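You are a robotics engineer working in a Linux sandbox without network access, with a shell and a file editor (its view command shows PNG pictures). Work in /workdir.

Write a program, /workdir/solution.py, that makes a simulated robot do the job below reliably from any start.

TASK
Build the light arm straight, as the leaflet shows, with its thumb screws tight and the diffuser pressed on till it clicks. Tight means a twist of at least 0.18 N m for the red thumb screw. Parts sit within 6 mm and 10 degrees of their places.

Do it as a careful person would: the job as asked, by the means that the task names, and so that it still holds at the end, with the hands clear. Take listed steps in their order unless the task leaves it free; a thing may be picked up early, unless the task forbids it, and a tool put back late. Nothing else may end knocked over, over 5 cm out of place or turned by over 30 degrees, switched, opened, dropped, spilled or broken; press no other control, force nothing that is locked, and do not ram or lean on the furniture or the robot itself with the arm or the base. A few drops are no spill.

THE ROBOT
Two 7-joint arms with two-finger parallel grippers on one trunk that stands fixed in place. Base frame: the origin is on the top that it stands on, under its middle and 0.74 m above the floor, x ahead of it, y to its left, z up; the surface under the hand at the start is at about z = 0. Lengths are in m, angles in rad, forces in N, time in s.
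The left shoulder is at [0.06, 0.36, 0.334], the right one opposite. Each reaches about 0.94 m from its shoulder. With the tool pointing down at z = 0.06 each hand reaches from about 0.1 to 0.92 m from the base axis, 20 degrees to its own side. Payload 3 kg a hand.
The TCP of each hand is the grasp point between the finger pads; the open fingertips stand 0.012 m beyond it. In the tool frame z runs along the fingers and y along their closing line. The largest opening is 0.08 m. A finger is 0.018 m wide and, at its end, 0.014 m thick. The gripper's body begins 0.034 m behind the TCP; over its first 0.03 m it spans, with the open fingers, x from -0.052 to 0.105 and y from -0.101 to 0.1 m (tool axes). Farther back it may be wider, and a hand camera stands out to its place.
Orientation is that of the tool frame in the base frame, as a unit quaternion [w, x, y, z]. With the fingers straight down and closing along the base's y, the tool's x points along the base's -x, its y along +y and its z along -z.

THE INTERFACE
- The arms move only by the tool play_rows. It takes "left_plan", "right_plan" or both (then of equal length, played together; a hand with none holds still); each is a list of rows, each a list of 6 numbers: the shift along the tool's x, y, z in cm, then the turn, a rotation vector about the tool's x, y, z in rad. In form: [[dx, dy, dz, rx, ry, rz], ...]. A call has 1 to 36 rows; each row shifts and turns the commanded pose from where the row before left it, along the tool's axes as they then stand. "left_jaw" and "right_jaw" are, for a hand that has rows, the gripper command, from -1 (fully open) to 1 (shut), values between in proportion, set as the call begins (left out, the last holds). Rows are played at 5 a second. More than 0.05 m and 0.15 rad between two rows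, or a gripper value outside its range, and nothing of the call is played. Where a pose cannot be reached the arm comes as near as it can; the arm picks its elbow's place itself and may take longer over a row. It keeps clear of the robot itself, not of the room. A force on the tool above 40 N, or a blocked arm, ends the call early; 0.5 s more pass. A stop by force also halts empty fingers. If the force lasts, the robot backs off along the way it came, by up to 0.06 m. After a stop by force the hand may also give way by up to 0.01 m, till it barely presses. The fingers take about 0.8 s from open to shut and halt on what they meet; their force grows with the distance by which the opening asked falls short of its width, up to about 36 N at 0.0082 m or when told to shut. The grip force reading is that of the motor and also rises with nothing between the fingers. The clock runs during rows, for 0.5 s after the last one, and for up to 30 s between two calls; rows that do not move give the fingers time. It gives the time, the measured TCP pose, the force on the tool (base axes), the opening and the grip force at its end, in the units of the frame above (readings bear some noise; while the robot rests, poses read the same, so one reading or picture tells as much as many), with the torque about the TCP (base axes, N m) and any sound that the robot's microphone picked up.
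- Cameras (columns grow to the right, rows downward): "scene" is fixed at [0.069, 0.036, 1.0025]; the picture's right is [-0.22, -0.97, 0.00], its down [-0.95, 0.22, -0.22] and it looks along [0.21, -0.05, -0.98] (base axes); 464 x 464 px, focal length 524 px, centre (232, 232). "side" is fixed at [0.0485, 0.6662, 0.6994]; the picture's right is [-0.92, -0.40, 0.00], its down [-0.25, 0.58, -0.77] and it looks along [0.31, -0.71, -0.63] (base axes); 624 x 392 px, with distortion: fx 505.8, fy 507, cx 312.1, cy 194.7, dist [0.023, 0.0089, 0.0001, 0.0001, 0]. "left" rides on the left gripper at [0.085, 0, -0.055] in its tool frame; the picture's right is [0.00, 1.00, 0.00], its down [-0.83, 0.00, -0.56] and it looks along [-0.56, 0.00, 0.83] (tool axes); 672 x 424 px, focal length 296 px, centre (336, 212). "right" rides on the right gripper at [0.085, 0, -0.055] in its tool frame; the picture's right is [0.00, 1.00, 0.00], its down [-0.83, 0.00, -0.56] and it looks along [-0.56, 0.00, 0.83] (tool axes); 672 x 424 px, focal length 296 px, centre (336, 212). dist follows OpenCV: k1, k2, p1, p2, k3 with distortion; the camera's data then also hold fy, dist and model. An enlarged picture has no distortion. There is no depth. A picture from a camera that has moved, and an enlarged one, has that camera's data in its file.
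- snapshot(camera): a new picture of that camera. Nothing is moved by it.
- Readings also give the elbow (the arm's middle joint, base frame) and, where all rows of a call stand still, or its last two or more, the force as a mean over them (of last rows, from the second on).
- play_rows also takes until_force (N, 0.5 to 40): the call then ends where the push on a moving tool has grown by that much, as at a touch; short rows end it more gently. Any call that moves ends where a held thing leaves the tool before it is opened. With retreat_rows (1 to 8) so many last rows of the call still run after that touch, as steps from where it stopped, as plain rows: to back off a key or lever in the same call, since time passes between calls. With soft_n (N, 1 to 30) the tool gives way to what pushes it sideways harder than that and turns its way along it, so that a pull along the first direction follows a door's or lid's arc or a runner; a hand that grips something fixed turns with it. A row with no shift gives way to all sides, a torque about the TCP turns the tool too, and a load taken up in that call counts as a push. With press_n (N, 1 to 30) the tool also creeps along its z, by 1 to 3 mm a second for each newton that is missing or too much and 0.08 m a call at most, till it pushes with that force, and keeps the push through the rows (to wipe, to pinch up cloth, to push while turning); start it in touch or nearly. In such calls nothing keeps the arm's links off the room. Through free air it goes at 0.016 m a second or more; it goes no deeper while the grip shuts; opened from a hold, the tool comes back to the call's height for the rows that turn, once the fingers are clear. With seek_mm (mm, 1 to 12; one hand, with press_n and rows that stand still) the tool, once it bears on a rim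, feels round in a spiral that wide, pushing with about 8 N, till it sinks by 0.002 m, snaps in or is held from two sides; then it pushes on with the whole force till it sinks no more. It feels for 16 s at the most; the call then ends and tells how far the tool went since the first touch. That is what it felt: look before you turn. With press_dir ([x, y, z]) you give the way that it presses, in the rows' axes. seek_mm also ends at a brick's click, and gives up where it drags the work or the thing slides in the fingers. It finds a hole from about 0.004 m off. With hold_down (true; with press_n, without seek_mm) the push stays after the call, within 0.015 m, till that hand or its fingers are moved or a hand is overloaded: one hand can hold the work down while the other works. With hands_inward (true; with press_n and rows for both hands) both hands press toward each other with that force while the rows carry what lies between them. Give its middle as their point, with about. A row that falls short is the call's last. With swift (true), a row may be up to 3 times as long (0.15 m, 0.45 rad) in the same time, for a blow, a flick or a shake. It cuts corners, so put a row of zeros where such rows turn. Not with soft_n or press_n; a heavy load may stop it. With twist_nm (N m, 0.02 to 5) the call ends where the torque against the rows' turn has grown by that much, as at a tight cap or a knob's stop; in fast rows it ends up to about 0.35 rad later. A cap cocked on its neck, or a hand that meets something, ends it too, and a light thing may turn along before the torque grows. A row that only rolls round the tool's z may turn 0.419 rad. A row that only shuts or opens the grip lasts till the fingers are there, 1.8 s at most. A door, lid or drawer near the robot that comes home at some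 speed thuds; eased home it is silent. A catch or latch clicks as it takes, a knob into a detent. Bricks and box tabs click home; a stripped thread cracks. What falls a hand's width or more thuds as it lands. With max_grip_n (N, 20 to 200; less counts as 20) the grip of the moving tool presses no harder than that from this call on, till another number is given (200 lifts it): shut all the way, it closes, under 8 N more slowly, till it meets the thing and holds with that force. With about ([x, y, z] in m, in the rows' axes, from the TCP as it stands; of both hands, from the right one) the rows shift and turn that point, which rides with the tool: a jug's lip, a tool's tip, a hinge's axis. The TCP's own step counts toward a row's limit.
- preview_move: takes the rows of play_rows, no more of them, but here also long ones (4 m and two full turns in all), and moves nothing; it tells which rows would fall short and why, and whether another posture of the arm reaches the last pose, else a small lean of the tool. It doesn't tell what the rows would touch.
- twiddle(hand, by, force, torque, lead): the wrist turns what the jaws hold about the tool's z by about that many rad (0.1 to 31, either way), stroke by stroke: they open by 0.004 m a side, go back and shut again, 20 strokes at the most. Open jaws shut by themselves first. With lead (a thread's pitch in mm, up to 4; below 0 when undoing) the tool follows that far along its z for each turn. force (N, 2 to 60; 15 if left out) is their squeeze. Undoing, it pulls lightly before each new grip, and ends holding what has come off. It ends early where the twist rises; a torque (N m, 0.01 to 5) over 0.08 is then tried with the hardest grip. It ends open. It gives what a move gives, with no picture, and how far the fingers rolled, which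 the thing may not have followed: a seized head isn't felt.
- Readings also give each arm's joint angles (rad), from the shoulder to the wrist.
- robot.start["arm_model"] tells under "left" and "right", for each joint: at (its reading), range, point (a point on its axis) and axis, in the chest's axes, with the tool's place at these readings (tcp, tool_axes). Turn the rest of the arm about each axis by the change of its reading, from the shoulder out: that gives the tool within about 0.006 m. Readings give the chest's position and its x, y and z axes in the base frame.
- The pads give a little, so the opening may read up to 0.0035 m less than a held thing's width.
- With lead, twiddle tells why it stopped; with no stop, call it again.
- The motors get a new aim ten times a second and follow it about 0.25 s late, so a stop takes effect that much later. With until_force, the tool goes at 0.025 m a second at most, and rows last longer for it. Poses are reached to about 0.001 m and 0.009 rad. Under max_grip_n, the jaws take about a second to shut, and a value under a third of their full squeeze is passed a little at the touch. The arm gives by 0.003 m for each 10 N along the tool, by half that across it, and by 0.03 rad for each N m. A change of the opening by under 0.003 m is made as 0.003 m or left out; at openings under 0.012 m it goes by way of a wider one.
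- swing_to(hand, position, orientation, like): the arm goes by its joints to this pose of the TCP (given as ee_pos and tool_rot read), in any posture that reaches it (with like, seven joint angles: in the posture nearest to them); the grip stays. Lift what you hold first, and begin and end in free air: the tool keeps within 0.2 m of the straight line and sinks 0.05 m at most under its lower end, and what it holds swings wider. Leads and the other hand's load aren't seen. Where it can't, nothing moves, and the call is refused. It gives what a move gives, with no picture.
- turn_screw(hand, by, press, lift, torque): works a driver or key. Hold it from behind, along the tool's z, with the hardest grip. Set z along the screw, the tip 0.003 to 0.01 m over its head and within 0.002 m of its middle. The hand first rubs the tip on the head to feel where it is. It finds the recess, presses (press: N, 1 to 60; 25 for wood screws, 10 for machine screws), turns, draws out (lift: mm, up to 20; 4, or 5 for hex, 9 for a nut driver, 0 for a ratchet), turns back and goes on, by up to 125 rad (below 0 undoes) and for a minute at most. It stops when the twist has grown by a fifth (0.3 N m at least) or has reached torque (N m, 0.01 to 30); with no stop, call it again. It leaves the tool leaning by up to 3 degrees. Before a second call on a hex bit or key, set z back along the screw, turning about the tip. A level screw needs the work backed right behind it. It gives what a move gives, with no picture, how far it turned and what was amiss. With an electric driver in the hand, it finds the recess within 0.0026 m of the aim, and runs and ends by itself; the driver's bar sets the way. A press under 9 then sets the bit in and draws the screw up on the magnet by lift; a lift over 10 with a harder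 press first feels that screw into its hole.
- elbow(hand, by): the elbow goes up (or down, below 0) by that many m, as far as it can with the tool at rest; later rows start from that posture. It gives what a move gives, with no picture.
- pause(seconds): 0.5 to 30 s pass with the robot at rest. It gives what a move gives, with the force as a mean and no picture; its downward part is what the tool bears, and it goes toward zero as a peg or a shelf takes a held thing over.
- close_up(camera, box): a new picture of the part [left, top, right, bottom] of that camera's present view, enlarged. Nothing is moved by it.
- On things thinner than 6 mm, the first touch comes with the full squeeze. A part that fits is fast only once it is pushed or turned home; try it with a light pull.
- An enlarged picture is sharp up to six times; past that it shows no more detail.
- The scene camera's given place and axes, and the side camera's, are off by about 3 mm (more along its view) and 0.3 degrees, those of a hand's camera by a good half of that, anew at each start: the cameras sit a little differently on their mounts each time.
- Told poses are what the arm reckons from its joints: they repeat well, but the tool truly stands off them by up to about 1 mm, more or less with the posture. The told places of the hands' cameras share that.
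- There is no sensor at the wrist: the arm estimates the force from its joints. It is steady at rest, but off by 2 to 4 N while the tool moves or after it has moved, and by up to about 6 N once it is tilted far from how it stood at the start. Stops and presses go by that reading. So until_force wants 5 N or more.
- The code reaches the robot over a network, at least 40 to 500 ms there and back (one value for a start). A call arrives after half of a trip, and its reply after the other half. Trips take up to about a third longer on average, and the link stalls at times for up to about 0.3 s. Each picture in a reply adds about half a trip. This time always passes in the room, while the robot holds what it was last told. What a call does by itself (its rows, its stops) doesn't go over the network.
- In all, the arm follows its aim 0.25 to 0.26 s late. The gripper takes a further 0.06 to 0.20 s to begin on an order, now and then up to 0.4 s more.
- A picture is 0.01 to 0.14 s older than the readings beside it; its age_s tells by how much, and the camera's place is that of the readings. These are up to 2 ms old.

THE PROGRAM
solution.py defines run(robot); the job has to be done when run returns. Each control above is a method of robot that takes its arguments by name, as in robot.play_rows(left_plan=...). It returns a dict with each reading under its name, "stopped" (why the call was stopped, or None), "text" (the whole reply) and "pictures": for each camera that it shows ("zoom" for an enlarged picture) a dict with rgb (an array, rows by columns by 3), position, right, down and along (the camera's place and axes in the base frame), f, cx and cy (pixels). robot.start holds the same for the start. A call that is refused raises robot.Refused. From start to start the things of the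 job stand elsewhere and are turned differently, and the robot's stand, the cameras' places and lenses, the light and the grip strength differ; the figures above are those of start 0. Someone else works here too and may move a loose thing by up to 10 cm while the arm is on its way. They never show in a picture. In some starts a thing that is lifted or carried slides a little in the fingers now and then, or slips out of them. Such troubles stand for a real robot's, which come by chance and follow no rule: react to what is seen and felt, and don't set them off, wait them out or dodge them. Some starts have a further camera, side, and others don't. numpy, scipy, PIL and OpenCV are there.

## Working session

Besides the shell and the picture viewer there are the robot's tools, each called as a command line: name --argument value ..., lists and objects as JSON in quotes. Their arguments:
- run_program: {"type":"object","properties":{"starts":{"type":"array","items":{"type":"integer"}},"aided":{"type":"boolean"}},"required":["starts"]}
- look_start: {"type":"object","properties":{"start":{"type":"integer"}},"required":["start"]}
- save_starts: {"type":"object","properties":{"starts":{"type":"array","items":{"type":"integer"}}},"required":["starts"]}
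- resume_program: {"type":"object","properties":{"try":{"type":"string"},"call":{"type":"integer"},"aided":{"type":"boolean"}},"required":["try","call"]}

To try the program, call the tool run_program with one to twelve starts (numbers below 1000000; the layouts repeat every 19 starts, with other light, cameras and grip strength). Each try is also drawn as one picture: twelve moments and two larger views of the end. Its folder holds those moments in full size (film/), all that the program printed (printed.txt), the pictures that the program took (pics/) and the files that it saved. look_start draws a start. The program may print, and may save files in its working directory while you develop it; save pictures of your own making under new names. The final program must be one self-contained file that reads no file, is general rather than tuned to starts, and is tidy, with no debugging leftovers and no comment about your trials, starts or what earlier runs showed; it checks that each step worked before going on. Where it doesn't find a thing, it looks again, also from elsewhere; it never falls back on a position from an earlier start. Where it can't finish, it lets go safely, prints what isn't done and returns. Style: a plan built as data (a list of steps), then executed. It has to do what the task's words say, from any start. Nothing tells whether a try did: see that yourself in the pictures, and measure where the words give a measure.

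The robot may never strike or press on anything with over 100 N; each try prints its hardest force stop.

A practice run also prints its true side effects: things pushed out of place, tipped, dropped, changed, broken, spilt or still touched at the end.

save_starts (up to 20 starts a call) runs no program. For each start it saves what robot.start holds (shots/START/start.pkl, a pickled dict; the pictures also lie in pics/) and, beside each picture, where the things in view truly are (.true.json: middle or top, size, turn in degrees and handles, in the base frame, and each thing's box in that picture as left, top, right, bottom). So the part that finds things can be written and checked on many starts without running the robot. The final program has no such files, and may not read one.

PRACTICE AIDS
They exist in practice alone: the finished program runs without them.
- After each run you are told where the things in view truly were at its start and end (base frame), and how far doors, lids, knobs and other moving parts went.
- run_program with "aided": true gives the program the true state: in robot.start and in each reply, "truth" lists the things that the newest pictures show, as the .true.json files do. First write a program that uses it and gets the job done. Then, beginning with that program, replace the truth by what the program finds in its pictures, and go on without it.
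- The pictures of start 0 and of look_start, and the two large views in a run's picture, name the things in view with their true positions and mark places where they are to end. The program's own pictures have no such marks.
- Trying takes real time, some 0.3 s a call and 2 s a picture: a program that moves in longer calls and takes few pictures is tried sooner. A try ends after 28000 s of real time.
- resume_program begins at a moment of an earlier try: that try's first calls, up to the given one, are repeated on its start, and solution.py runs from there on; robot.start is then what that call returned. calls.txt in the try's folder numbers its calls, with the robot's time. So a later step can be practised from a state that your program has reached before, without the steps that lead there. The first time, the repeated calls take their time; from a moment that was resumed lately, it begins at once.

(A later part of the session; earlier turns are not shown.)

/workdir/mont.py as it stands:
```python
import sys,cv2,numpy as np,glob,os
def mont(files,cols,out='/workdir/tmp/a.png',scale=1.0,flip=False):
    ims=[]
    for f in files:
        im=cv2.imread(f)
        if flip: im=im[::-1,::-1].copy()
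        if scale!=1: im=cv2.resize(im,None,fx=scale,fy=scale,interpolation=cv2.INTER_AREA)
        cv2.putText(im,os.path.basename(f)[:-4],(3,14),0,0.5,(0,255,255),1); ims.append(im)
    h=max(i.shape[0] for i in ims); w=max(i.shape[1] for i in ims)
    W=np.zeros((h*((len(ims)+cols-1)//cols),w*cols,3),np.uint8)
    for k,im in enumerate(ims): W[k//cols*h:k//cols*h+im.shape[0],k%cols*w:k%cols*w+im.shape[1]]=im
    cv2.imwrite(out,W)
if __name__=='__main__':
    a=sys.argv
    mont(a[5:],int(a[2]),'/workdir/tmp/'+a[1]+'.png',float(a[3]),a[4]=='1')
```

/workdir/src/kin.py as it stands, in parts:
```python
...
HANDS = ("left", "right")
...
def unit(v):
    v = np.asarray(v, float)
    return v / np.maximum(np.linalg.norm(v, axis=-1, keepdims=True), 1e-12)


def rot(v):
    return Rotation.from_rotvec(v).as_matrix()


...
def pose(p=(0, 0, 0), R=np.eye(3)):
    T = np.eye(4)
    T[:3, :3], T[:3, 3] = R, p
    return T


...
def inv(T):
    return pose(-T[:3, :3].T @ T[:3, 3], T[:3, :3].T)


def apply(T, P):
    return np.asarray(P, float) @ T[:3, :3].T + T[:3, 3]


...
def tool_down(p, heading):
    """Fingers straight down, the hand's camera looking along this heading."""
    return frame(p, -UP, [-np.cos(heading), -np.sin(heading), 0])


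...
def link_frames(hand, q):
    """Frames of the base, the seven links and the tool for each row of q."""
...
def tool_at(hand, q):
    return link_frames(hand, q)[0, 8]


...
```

View /workdir/tmp/a.png

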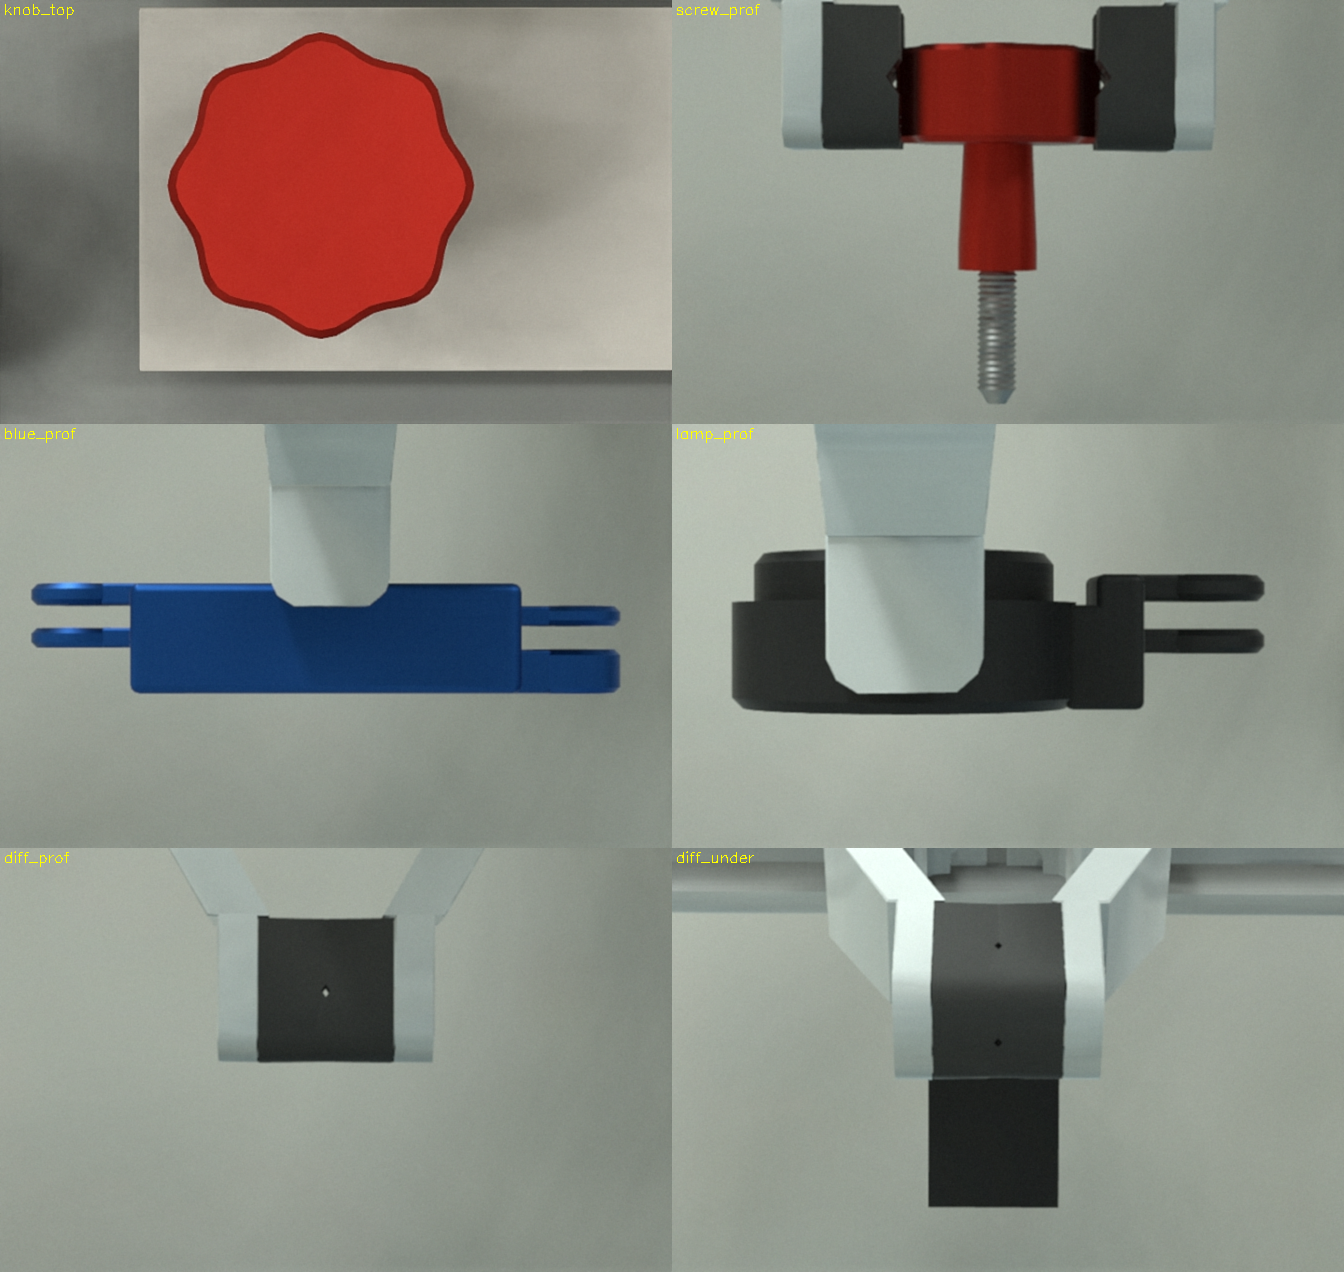

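```bash
cd /workdir; cat > src/head.py <<'EOF'
from dataclasses import dataclass, field
from functools import cached_property, lru_cache

import cv2
import numpy as np
from scipy.spatial import ConvexHull, cKDTree
from scipy.spatial.transform import Rotation

EOF
cat > src/shapes.py <<'EOF'


# ---------------------------------------------------------------- shapes (given in mm)
MM = 0.001


class Solid:
    """A convex piece of something."""

    def __init__(self, corners):
        self.corners = np.asarray(corners, float)

    @cached_property
    def hull(self):
        return ConvexHull(self.corners)

    @cached_property
    def planes(self):
        return np.unique(self.hull.equations.round(6), axis=0)

    def distance(self, P):
        return (P @ self.planes[:, :3].T + self.planes[:, 3]).max(-1)

    def hides(self, eye, P):
        """Whether the piece lies between the eye and each of the points."""
        height = self.planes[:, :3] @ eye + self.planes[:, 3]
        slope = (P - eye) @ self.planes[:, :3].T
        t = -height / np.where(np.abs(slope) < 1e-12, 1e-12, slope)
        enter = np.where(slope < 0, t, 0).max(1)
        return enter < np.minimum(np.where(slope >= 0, t, 1).min(1), 0.998)


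def skin(solids, step):
    """Points about a step apart all over the surface of these pieces."""
    points = []
    for solid in solids:
        for triangle in solid.corners[solid.hull.simplices]:
            n = int(np.linalg.norm(triangle - triangle[[1, 2, 0]], axis=1).max() / step * 2) + 1
            a, b = np.triu_indices(n + 1)
            points.append(np.column_stack([a, b - a, n - b]) / n @ triangle)
    points = np.vstack(points)
    points = points[np.argsort(-np.linalg.norm(points - points.mean(0), axis=1))]
    return points[np.unique(np.round(points / step), axis=0, return_index=True)[1]]


def lathe(profile, x=0.0, y=0.0, sides=32):
    """A round piece from (radius, height) pairs."""
    a = np.arange(sides) * 2 * np.pi / sides
    return Solid([[(x + r * np.cos(t)) * MM, (y + r * np.sin(t)) * MM, z * MM] for r, z in profile for t in a])


def disc(r, z0, z1, bevel, x=0.0, y=0.0, sides=32):
    return lathe([(r - bevel, z0), (r, z0 + bevel), (r, z1 - bevel), (r - bevel, z1)], x, y, sides)


def block(xs, ys, zs, radius=0.0):
    """A box with rounded edges."""
    ways = unit([[0, 0, 1], [0, 1, 0], [1, 0, 0], [0, 1, 1], [1, 0, 1], [1, 1, 0], [1, 1, 1]])
    corners = [np.array([sorted(xs)[i], sorted(ys)[j], sorted(zs)[k]])
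               + (2 * np.array([i, j, k]) - 1) * radius * (way - 1)
               for i in (0, 1) for j in (0, 1) for k in (0, 1) for way in ways]
    return Solid(np.unique(corners, axis=0) * MM)


def prongs(x, toward, levels):
    """Round hinge prongs at x, whose necks run 9.5 mm toward the part's body."""
    return [piece for z0, z1 in levels for piece in (
        disc(8, z0, z1, 0.8, x), block((x + 3 * toward, x + 9.5 * toward), (-6.6, 6.6), (z0, z1), 0.4))]


PLUG_LEVELS = ((7.3, 10.3), (13.9, 17.4))
FORK_LEVELS = ((0, 7.0), (10.6, 13.6))


class Kind:
    """A sort of thing: its pieces by colour, and where its hinge holes are."""

    def __init__(self, name, layers, plug=None, fork=None):
        self.name, self.layers, self.plug, self.fork = name, layers, plug, fork
        self.solids = [piece for pieces in layers.values() for piece in pieces]
        corners = np.vstack([piece.corners for piece in self.solids])
        self.middle = (corners.min(0) + corners.max(0)) / 2
        self.radius = np.linalg.norm(corners - self.middle, axis=1).max()

    @cached_property
    def points(self):
        return skin(self.solids, 2.5 * MM)


def arm_kind(name, colour, half):
    pieces = [block((9 - half, half - 9), (-8, 8), (0, 17.4), 1.0)]
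    pieces += prongs(-half, 1, PLUG_LEVELS) + prongs(half, -1, FORK_LEVELS)
    return Kind(name, {colour: pieces}, -half * MM, half * MM)


# Arms: origin under the middle, x toward the fork with the nut. Lamp: under its middle, x away from its prongs.
# Grip: under its hinge hole, x along the finished light arm. Screw: on top of its knob, z up when it stands.
BLUE = arm_kind("long blue arm", "blue", 40)
GOLD = arm_kind("short gold arm", "gold", 26)
LAMP = Kind("video lamp", {
    "dark": [lathe([(21.8, 0), (23, 1.2), (23, 14)]), lathe([(20, 14), (20, 18.8), (18.8, 20)]),
             block((-28, -20), (-8, 8), (0, 14), 0.5), block((-31, -25.5), (-8, 8), (0, 17.4), 1.0)]
    + prongs(-40, 1, PLUG_LEVELS),
    "white": [lathe([(17.5, 19.9), (17.5, 20.1)])]}, plug=-40 * MM)
SCREW = Kind("red thumb screw", {
    "red": [disc(11.3, -12, 0, 0.7), lathe([(4.3, -12), (5, -28)], sides=24)]
    + [disc(3.5, -12, 0, 0.7, 9 * np.cos(a), 9 * np.sin(a), 16) for a in np.arange(8) * np.pi / 4],
    None: [lathe([(2.5, -28), (2.5, -43), (1.3, -45)], sides=12)]})
DIFFUSER = Kind("white diffuser", {
    "white": [lathe([(24, 0), (24, 10), (22.5, 11.8), (18, 13.8), (10, 15.4), (0.1, 16)])]})
CRADLE = [piece for s in (1, -1) for piece in (
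    block((-27, -8), (16.5 * s, 22.5 * s), (0, 6), 0.6), block((-8.5, -2.5), (7 * s, 22.5 * s), (0, 6), 0.6),
    block((-114, -95), (16.5 * s, 22.5 * s), (0, 6), 0.6), block((-119.5, -113.5), (7 * s, 22.5 * s), (0, 6), 0.6))]
GRIP = Kind("hand grip", {"dark": [block((-113, -9), (-16, 16), (0, 22), 4.0)] + prongs(0, -1, FORK_LEVELS) + CRADLE},
            fork=0.0)
HOLDER = Kind("screw holder", {"white": [block((81.5, 205.5), (50, 86), (0, 22))]})
BOARD = Kind("board", {"grey": [block((-206.5, 333.5), (-140, 100), (-8, 0))]})
BOARD_TOP = 8 * MM
# The leaflet: origin at the middle of its lower edge, x away from the robot.
LEAFLET = Kind("leaflet", {"grey": [Solid([[x * MM, y * MM, z * MM] for y in (-210, 210)
                                           for x, z in ((0, 2), (3, 0), (139, 265), (142, 263))])]})
KNOB, SCREW_LENGTH, JOINT_HEIGHT = 12 * MM, 45 * MM, 17.4 * MM

HAND_BODY = [Solid([[x * MM, y * s * MM, z * MM] for s in (1, -1) for x, y, z in (
                (-15, 100, -34), (15, 100, -34), (-20, 103, -42), (20, 103, -42), (-22, 102, -108), (22, 102, -108))]),
             block((-52, -20), (-20, 20), (-86, -45)), lathe([(46, -94), (46, -160)], sides=12),
             Solid(block((-14, 14), (-15, 15), (-28, 1)).corners @ rot([0, -0.597, 0]).T + [0.085, 0, -0.055]),
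             block((20, 85), (-7, 7), (-104, -66))]


def finger(s):
    """Pad and shank of one finger, with the pad's face at y = 0."""
    pad = [(x * t, y, z) for t in (1, -1) for y in (0, 14.2) for x, z in ((8.8, -6.6), (8.8, 8.5), (6, 12))]
    shank = [(x * t, y, z) for t in (1, -1) for x, y, z in (
        (8.8, 7, -6), (8.8, 16, -6), (10.5, 26, -22), (10.5, 26, -34), (10.5, 10, -34), (10.5, 10, -22))]
    return [Solid(np.array(corners) * [MM, s * MM, MM]) for corners in (pad, shank)]


FINGERS = {s: finger(s) for s in (1, -1)}
FINGER_POINTS = {s: skin(FINGERS[s], 3 * MM) for s in (1, -1)}
BODY_POINTS = skin(HAND_BODY, 8 * MM)


def hand_solids(T, opening):
    """The hand as (piece, pose) pairs, fingers first."""
    return ([(piece, T @ pose([0, s * opening / 2, 0])) for s in (1, -1) for piece in FINGERS[s]]
            + [(piece, T) for piece in HAND_BODY])


def hand_points(T, opening):
    return apply(T, np.vstack([FINGER_POINTS[s] + [0, s * opening / 2, 0] for s in (1, -1)] + [BODY_POINTS]))


def hand_distance(T, opening, P):
    """How near the hand at T comes to these points (0.03 m at most)."""
    P = apply(inv(T), P)
    P = P[(np.abs(P - [0.025, 0, -0.07]) < [0.11, 0.135, 0.115]).all(1)]
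    if not len(P):
        return 0.03
    return min(0.03, *(piece.distance(P - at[:3, 3]).min() for piece, at in hand_solids(np.eye(4), opening)))


# Balls that cover the arm: link (8 is the tool), radius, first and last centre, number.
BALL_ROWS = (
    (0, 78, (-75, 0, 50), (0, 0, 60), 2), (0, 62, (0, 0, 130), (0, 0, 130), 1),
    (1, 60, (0, 0, -150), (0, -45, -70), 2), (1, 58, (0, -72, 0), (0, 0, 0), 2),
    (2, 58, (0, 0, 72), (0, 0, 72), 1), (2, 60, (0, -70, 45), (0, -190, 0), 3),
    (3, 60, (0, 0, -80), (82, 55, 0), 3), (4, 58, (0, 0, 55), (-82, 85, 0), 3),
    (5, 60, (0, 0, -225), (0, 35, -180), 2), (5, 42, (0, 70, -135), (0, 85, -50), 3),
    (5, 52, (0, 76, 0), (0, 76, 0), 1), (6, 54, (0, 0, 5), (44, 0, 0), 2),
    (6, 50, (88, 36, 0), (88, -25, 0), 2), (7, 50, (0, 0, 80), (0, 0, 80), 1),
    (7, 30, (42, 42, 83), (58, 58, 85), 2),
    (8, 30, (0, -80, -58), (0, 80, -58), 5), (8, 30, (0, -80, -88), (0, 80, -88), 5),
    (8, 28, (-35, 0, -65), (-35, 0, -65), 1), (8, 24, (92, 0, -66), (55, 0, -85), 2),
    (8, 22, (0, -45, -22), (0, 45, -22), 4), (8, 16, (0, -42, 0), (0, 42, 0), 5))
BALL_LINK = np.array([row[0] for row in BALL_ROWS for _ in range(row[4])])
BALL_RADIUS = np.array([row[1] for row in BALL_ROWS for _ in range(row[4])]) * MM
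BALL_CENTRE = np.vstack([np.linspace(*row[2:]) for row in BALL_ROWS]) * MM


def balls(frames):
    own = frames[:, BALL_LINK]
    return np.einsum("nbij,bj->nbi", own[..., :3, :3], BALL_CENTRE) + own[..., :3, 3]


def box_distance(P, low, high):
    out = np.maximum(np.asarray(low) - P, P - high)
    return np.linalg.norm(np.maximum(out, 0), axis=-1) + np.minimum(out.max(-1), 0)
EOF
cat > dev.py <<'EOF'
import pickle,json,glob,os,sys,time
for f in ('head','kin','shapes','vision'):
    if os.path.exists(f'/workdir/src/{f}.py'): exec(compile(open(f'/workdir/src/{f}.py').read(),f'/workdir/src/{f}.py','exec'))
np.set_printoptions(precision=4,suppress=True,linewidth=170)
def load(path):
    if path.endswith('.pkl'): return pickle.load(open(path,'rb'))
    p=json.load(open(path[:-4]+'.json')); p={k:(np.array(v) if isinstance(v,list) else v) for k,v in p.items()}
    p['rgb']=cv2.imread(path)[...,::-1].copy(); return p
def proj(pic,P):
    d=np.asarray(P,float)-pic['position']; z=d@pic['along']
    return np.stack([pic['cx']+pic['f']*(d@pic['right'])/z, pic['cy']+pic['f']*(d@pic['down'])/z],-1),z
def tile(ims,cols,name,scale=1):
    if scale!=1: ims=[cv2.resize(i,None,fx=scale,fy=scale,interpolation=cv2.INTER_AREA) for i in ims]
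    h=max(i.shape[0] for i in ims); w=max(i.shape[1] for i in ims)
    W=np.zeros((h*((len(ims)+cols-1)//cols),w*cols,3),np.uint8)
    for k,im in enumerate(ims): W[k//cols*h:k//cols*h+im.shape[0],k%cols*w:k%cols*w+im.shape[1]]=im
    cv2.imwrite(f'/workdir/tmp/{name}.png',W[...,::-1])
def wire(im,pic,solids,col=(0,255,0)):
    for s,T in solids:
        uv,z=proj(pic,apply(T,s.corners))
        if z.min()<0.005: continue
        cv2.polylines(im,[np.round((cv2.convexHull(uv.astype(np.float32))-0.5)*16).astype(np.int32)],True,col,1,cv2.LINE_AA,4)
    return im
EOF
cat > t2.py <<'EOF'
exec(open('dev.py').read())
ims=[]
for i,c in ((7,'scene'),(0,'side')):
    s=pickle.load(open(f'shots/{i}/start.pkl','rb')); pic=s['pictures'][c]; im=cv2.resize(pic['rgb'],None,fx=1.5,fy=1.5)
    for h in HANDS:
        B=balls(link_frames(h,np.array(s[h+'_joint angles'])))[0]; uv,z=proj(pic,B)
        for (u,v),zz,r in zip(uv,z,BALL_RADIUS):
            if zz>0.1: cv2.circle(im,(int(u*1.5),int(v*1.5)),int(r/zz*pic['f']*1.5),(255,0,0),1)
    ims.append(im)
for n,hd in (('yz',0),('xz',np.pi/2)):
    pic=load(f'runs/005_start0/{n}.pkl'); T=tool_down([0.3497,-0.0995,0.2997],hd)
    ims.append(wire(pic['rgb'].copy(),pic,hand_solids(T,0.04)))
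tile(ims,2,'a')
# camera mount
P=[];A=[]
for i in range(19):
    s=pickle.load(open(f'shots/{i}/start.pkl','rb'))
    for h in HANDS:
        T=tool_at(h,np.array(s['arm_model'][h]['at'])); pic=s['pictures'][h]
        P.append(T[:3,:3].T@(pic['position']-s[h+'_ee_pos'])); A.append(T[:3,:3].T@pic['along'])
print(np.mean(P,0)*1000,np.std(P,0)*1000,np.mean(A,0),np.std(A,0))
print(np.array(P)[::2].mean(0)*1000,np.array(P)[1::2].mean(0)*1000)
EOF
python3 t2.py
```

```text
[ 85.0731   0.0145 -54.3717] [0.5616 0.6084 0.5693] [-0.5625  0.0001  0.8268] [0.0007 0.0009 0.0004]
[ 85.1459   0.0671 -54.9183] [ 85.0003  -0.038  -53.8252]
```

View /workdir/tmp/a.png

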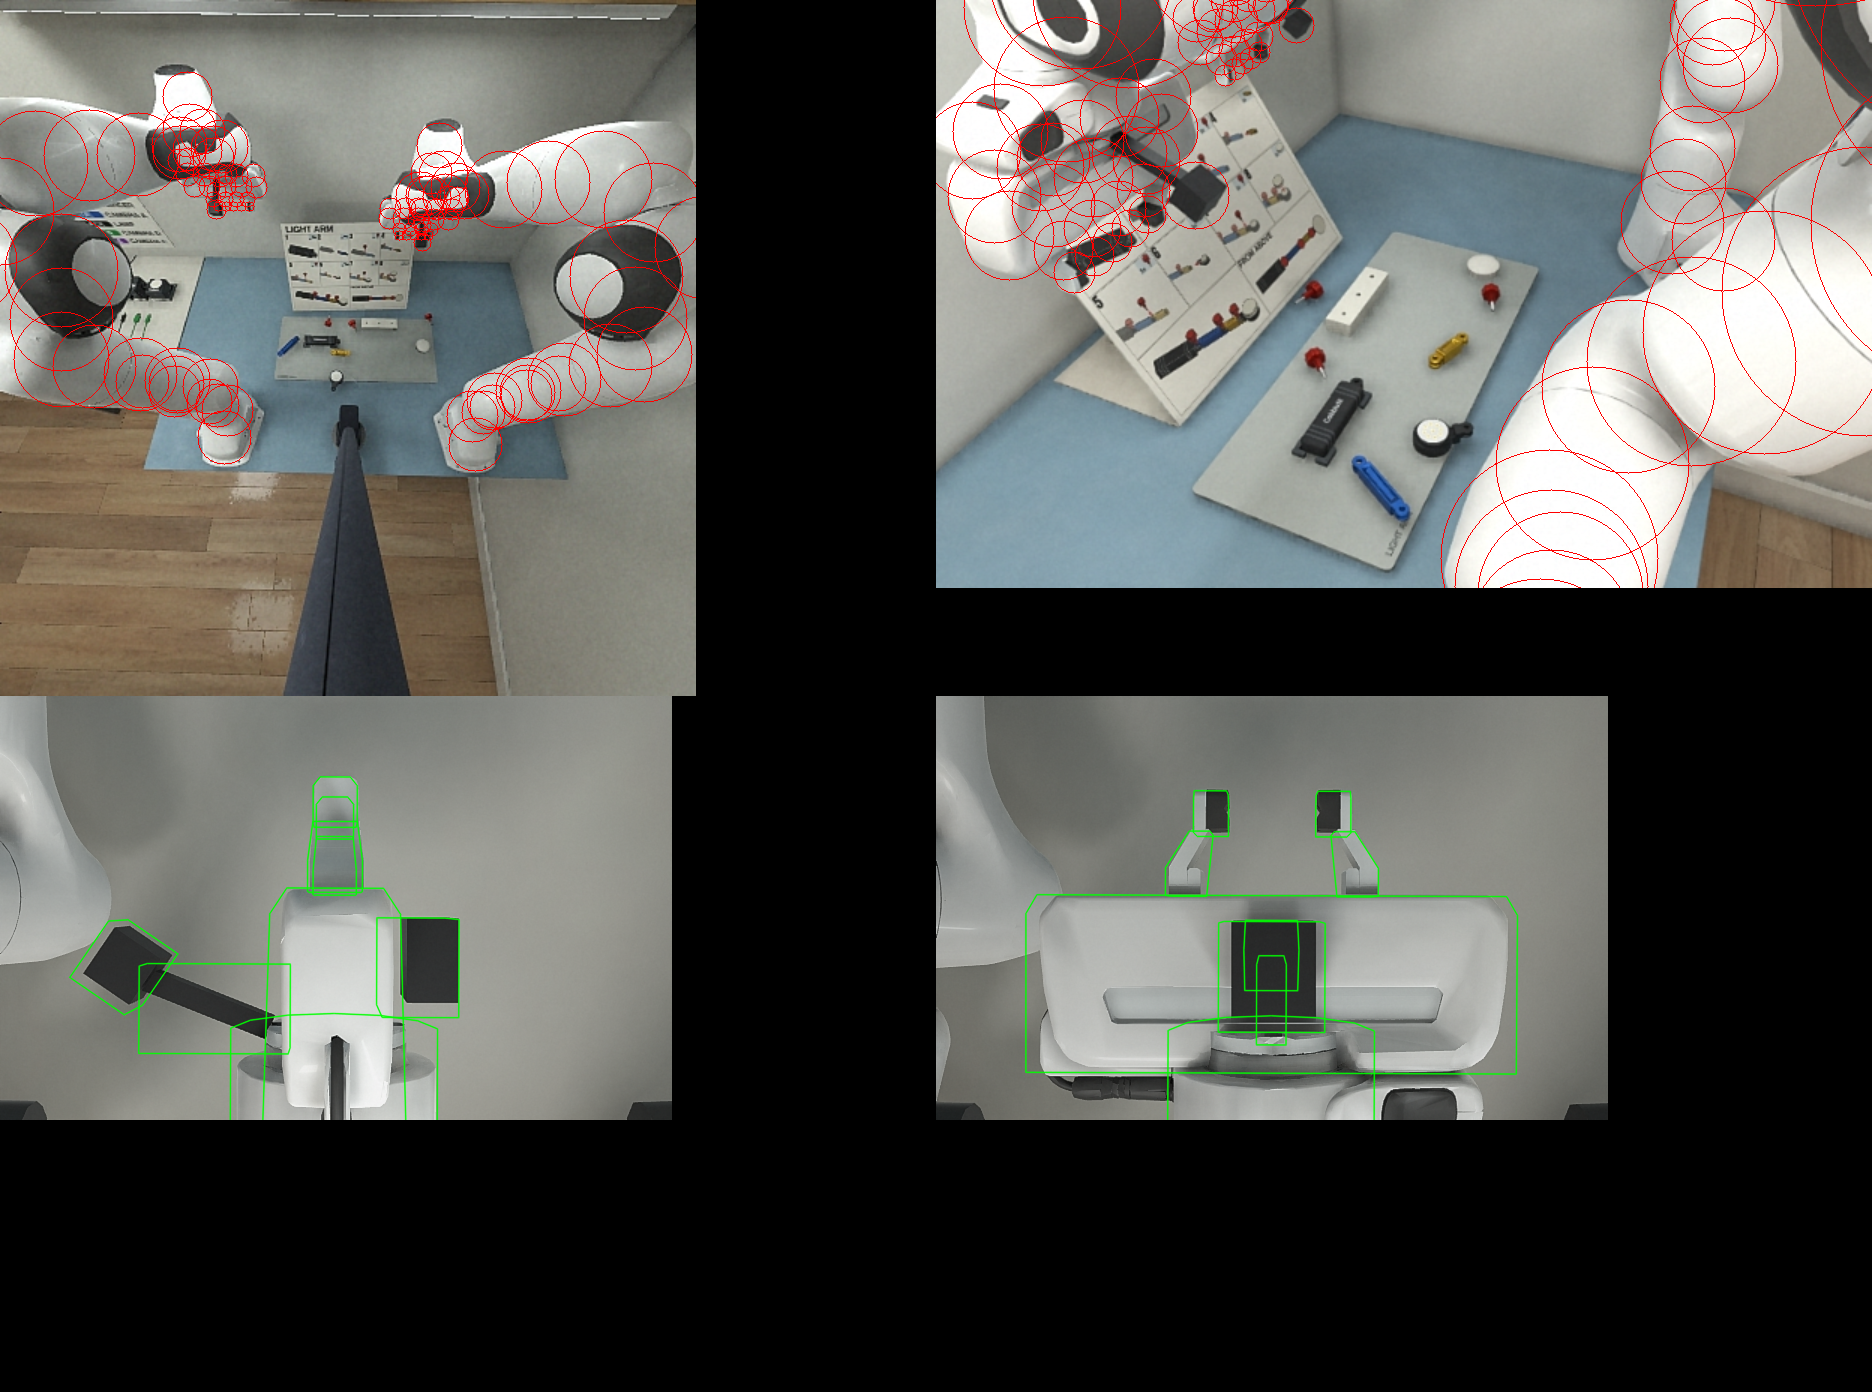

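```bash
cd /workdir; ls; ls src runs; wc -l src/*.py dev.py mont.py; cat src/head.py src/kin.py
```

```text
dev.py
mont.py
pics
runs
shots
solution.py
src
start0
t1.py
t2.py
tmp
runs:
002_start1
003_start0
004_start0
005_start0
006_start8
007_start15
008_start12
008_start15
009_start0
010_start15

src:
base.py
e1.py
e2.py
e3.py
e4.py
e5.py
e6.py
e7.py
head.py
kin.py
shapes.py
sw.py
   80 src/base.py
   16 src/e1.py
   33 src/e2.py
   18 src/e3.py
   38 src/e4.py
    9 src/e5.py
   41 src/e6.py
   27 src/e7.py
    8 src/head.py
  139 src/kin.py
  188 src/shapes.py
   15 src/sw.py
   23 dev.py
   15 mont.py
  650 total
from dataclasses import dataclass, field
from functools import cached_property, lru_cache

import cv2
import numpy as np
from scipy.spatial import ConvexHull, cKDTree
from scipy.spatial.transform import Rotation

# ---------------------------------------------------------------- geometry
HANDS = ("left", "right")
UP = np.array([0.0, 0.0, 1.0])


def unit(v):
    v = np.asarray(v, float)
    return v / np.maximum(np.linalg.norm(v, axis=-1, keepdims=True), 1e-12)


def rot(v):
    return Rotation.from_rotvec(v).as_matrix()


def rotvec(R):
    return Rotation.from_matrix(R).as_rotvec()


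def pose(p=(0, 0, 0), R=np.eye(3)):
    T = np.eye(4)
    T[:3, :3], T[:3, 3] = R, p
    return T


def turn(x=0.0, y=0.0, z=0.0):
    return pose(R=rot([x, y, z]))


def inv(T):
    return pose(-T[:3, :3].T @ T[:3, 3], T[:3, :3].T)


def apply(T, P):
    return np.asarray(P, float) @ T[:3, :3].T + T[:3, 3]


def moved(T, d):
    return pose(d) @ T


def yaw_of(T):
    return np.arctan2(T[1, 0], T[0, 0])


def wrap(a):
    return (a + np.pi) % (2 * np.pi) - np.pi


def gap(A, B):
    """Distance and angle between two poses."""
    return np.linalg.norm(A[:3, 3] - B[:3, 3]), np.linalg.norm(rotvec(A[:3, :3].T @ B[:3, :3]))


def frame(p, z, x):
    """The pose at p with this z axis and its x axis as near to x as can be."""
    z = unit(z)
    x = unit(np.asarray(x, float) - np.dot(x, z) * z)
    return pose(p, np.column_stack([x, np.cross(z, x), z]))


def tool_down(p, heading):
    """Fingers straight down, the hand's camera looking along this heading."""
    return frame(p, -UP, [-np.cos(heading), -np.sin(heading), 0])


# ---------------------------------------------------------------- kinematics
# The left arm is the mirror image of the right one.
DH_A = (0, 0, 0, 0.0825, -0.0825, 0, 0.088)
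DH_D = (0.333, 0, 0.316, 0, 0.384, 0, 0)
DH_TWIST = np.pi / 2 * np.array([0, -1, 1, 1, -1, 1, 1])
JOINT_SIGN = np.array([1, 1, 1, -1, 1, -1, 1])
JOINT_ZERO = np.array([0, 0, 0, 0, 0, np.pi, np.pi / 4])
JOINT_LOW = np.array([-2.862, -1.727, -2.862, 0.105, -2.862, -0.575, -3.647])
JOINT_HIGH = np.array([2.862, 1.727, 2.862, 3.036, 2.862, 3.124, 2.076])
ARM_BASE = pose([0.06, -0.36, 0.001])
FLANGE = pose([0, 0, 0.207]) @ turn(z=3 * np.pi / 4)
MIRROR = np.diag([1.0, -1.0, 1.0, 1.0])


def joint_frame(i, angle):
    c, s = np.cos(angle), np.sin(angle)
    ca, sa = np.cos(DH_TWIST[i]), np.sin(DH_TWIST[i])
    T = np.zeros((len(angle), 4, 4))
    T[:, 0, 0], T[:, 0, 1], T[:, 0, 3] = c, -s, DH_A[i]
    T[:, 1, 0], T[:, 1, 1], T[:, 1, 2], T[:, 1, 3] = s * ca, c * ca, -sa, -sa * DH_D[i]
    T[:, 2, 0], T[:, 2, 1], T[:, 2, 2], T[:, 2, 3] = s * sa, c * sa, ca, ca * DH_D[i]
    T[:, 3, 3] = 1
    return T


def link_frames(hand, q):
    """Frames of the base, the seven links and the tool for each row of q."""
    angle = np.atleast_2d(q) * JOINT_SIGN + JOINT_ZERO
    frames = [np.broadcast_to(ARM_BASE, (len(angle), 4, 4))]
    for i in range(7):
        frames.append(frames[-1] @ joint_frame(i, angle[:, i]))
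    frames = np.stack(frames + [frames[-1] @ FLANGE], 1)
    if hand == "left":
        frames = MIRROR @ frames
        frames[:, 8] = frames[:, 8] @ MIRROR
    return frames


def tool_at(hand, q):
    return link_frames(hand, q)[0, 8]


def postures(hand, T, last_joint=None):
    """All joint vectors (elbow bent the usual way) that put the tool at T."""
    if hand == "left":
        T = MIRROR @ T @ MIRROR
    if last_joint is None:
        last_joint = np.arange(JOINT_LOW[6], JOINT_HIGH[6], 0.03)
    a7 = np.tile(last_joint + JOINT_ZERO[6], 2)
    branch = np.repeat([1.0, -1.0], len(last_joint))
    F6 = inv(ARM_BASE) @ T @ inv(FLANGE) @ np.linalg.inv(joint_frame(6, a7))
    to_shoulder = np.einsum("nji,nj->ni", F6[:, :3, :3], [0, 0, DH_D[0]] - F6[:, :3, 3])
    upper, fore = np.hypot(DH_D[2], DH_A[3]), np.hypot(DH_D[4], DH_A[3])
    with np.errstate(invalid="ignore"):
        inner = np.arccos((upper ** 2 + fore ** 2 - (to_shoulder ** 2).sum(1)) / (2 * upper * fore))
        a4 = inner + np.arctan2(DH_D[2], DH_A[3]) + np.arctan2(DH_D[4], DH_A[3]) - 2 * np.pi
        across = DH_A[3] * (1 - np.cos(a4)) - DH_D[2] * np.sin(a4)
        along = DH_A[3] * np.sin(a4) - DH_D[2] * np.cos(a4) - DH_D[4]
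        x, y, z = to_shoulder.T
        a6 = np.arctan2(x, y) + branch * np.arccos(along / np.hypot(x, y))
    a5 = np.arctan2(z / across, (x * np.cos(a6) - y * np.sin(a6)) / across)
    ok = np.isfinite(a6)
    F6, a4, a5, a6, a7 = F6[ok], a4[ok], a5[ok], a6[ok], a7[ok]
    lower = joint_frame(3, a4) @ joint_frame(4, a5) @ joint_frame(5, a6)
    R3 = F6[:, :3, :3] @ lower[:, :3, :3].transpose(0, 2, 1)
    found = []
    for s in (1, -1):
        a1 = np.arctan2(s * R3[:, 1, 2], s * R3[:, 0, 2])
        a2 = s * np.arccos(np.clip(R3[:, 2, 2], -1, 1))
        a3 = np.arctan2(s * R3[:, 2, 1], -s * R3[:, 2, 0])
        found.append((np.column_stack([a1, a2, a3, a4, a5, a6, a7]) - JOINT_ZERO) * JOINT_SIGN)
    middle = (JOINT_LOW + JOINT_HIGH) / 2
    q = middle + wrap(np.vstack(found) - middle)
    return q[((q > JOINT_LOW) & (q < JOINT_HIGH)).all(1)]
```

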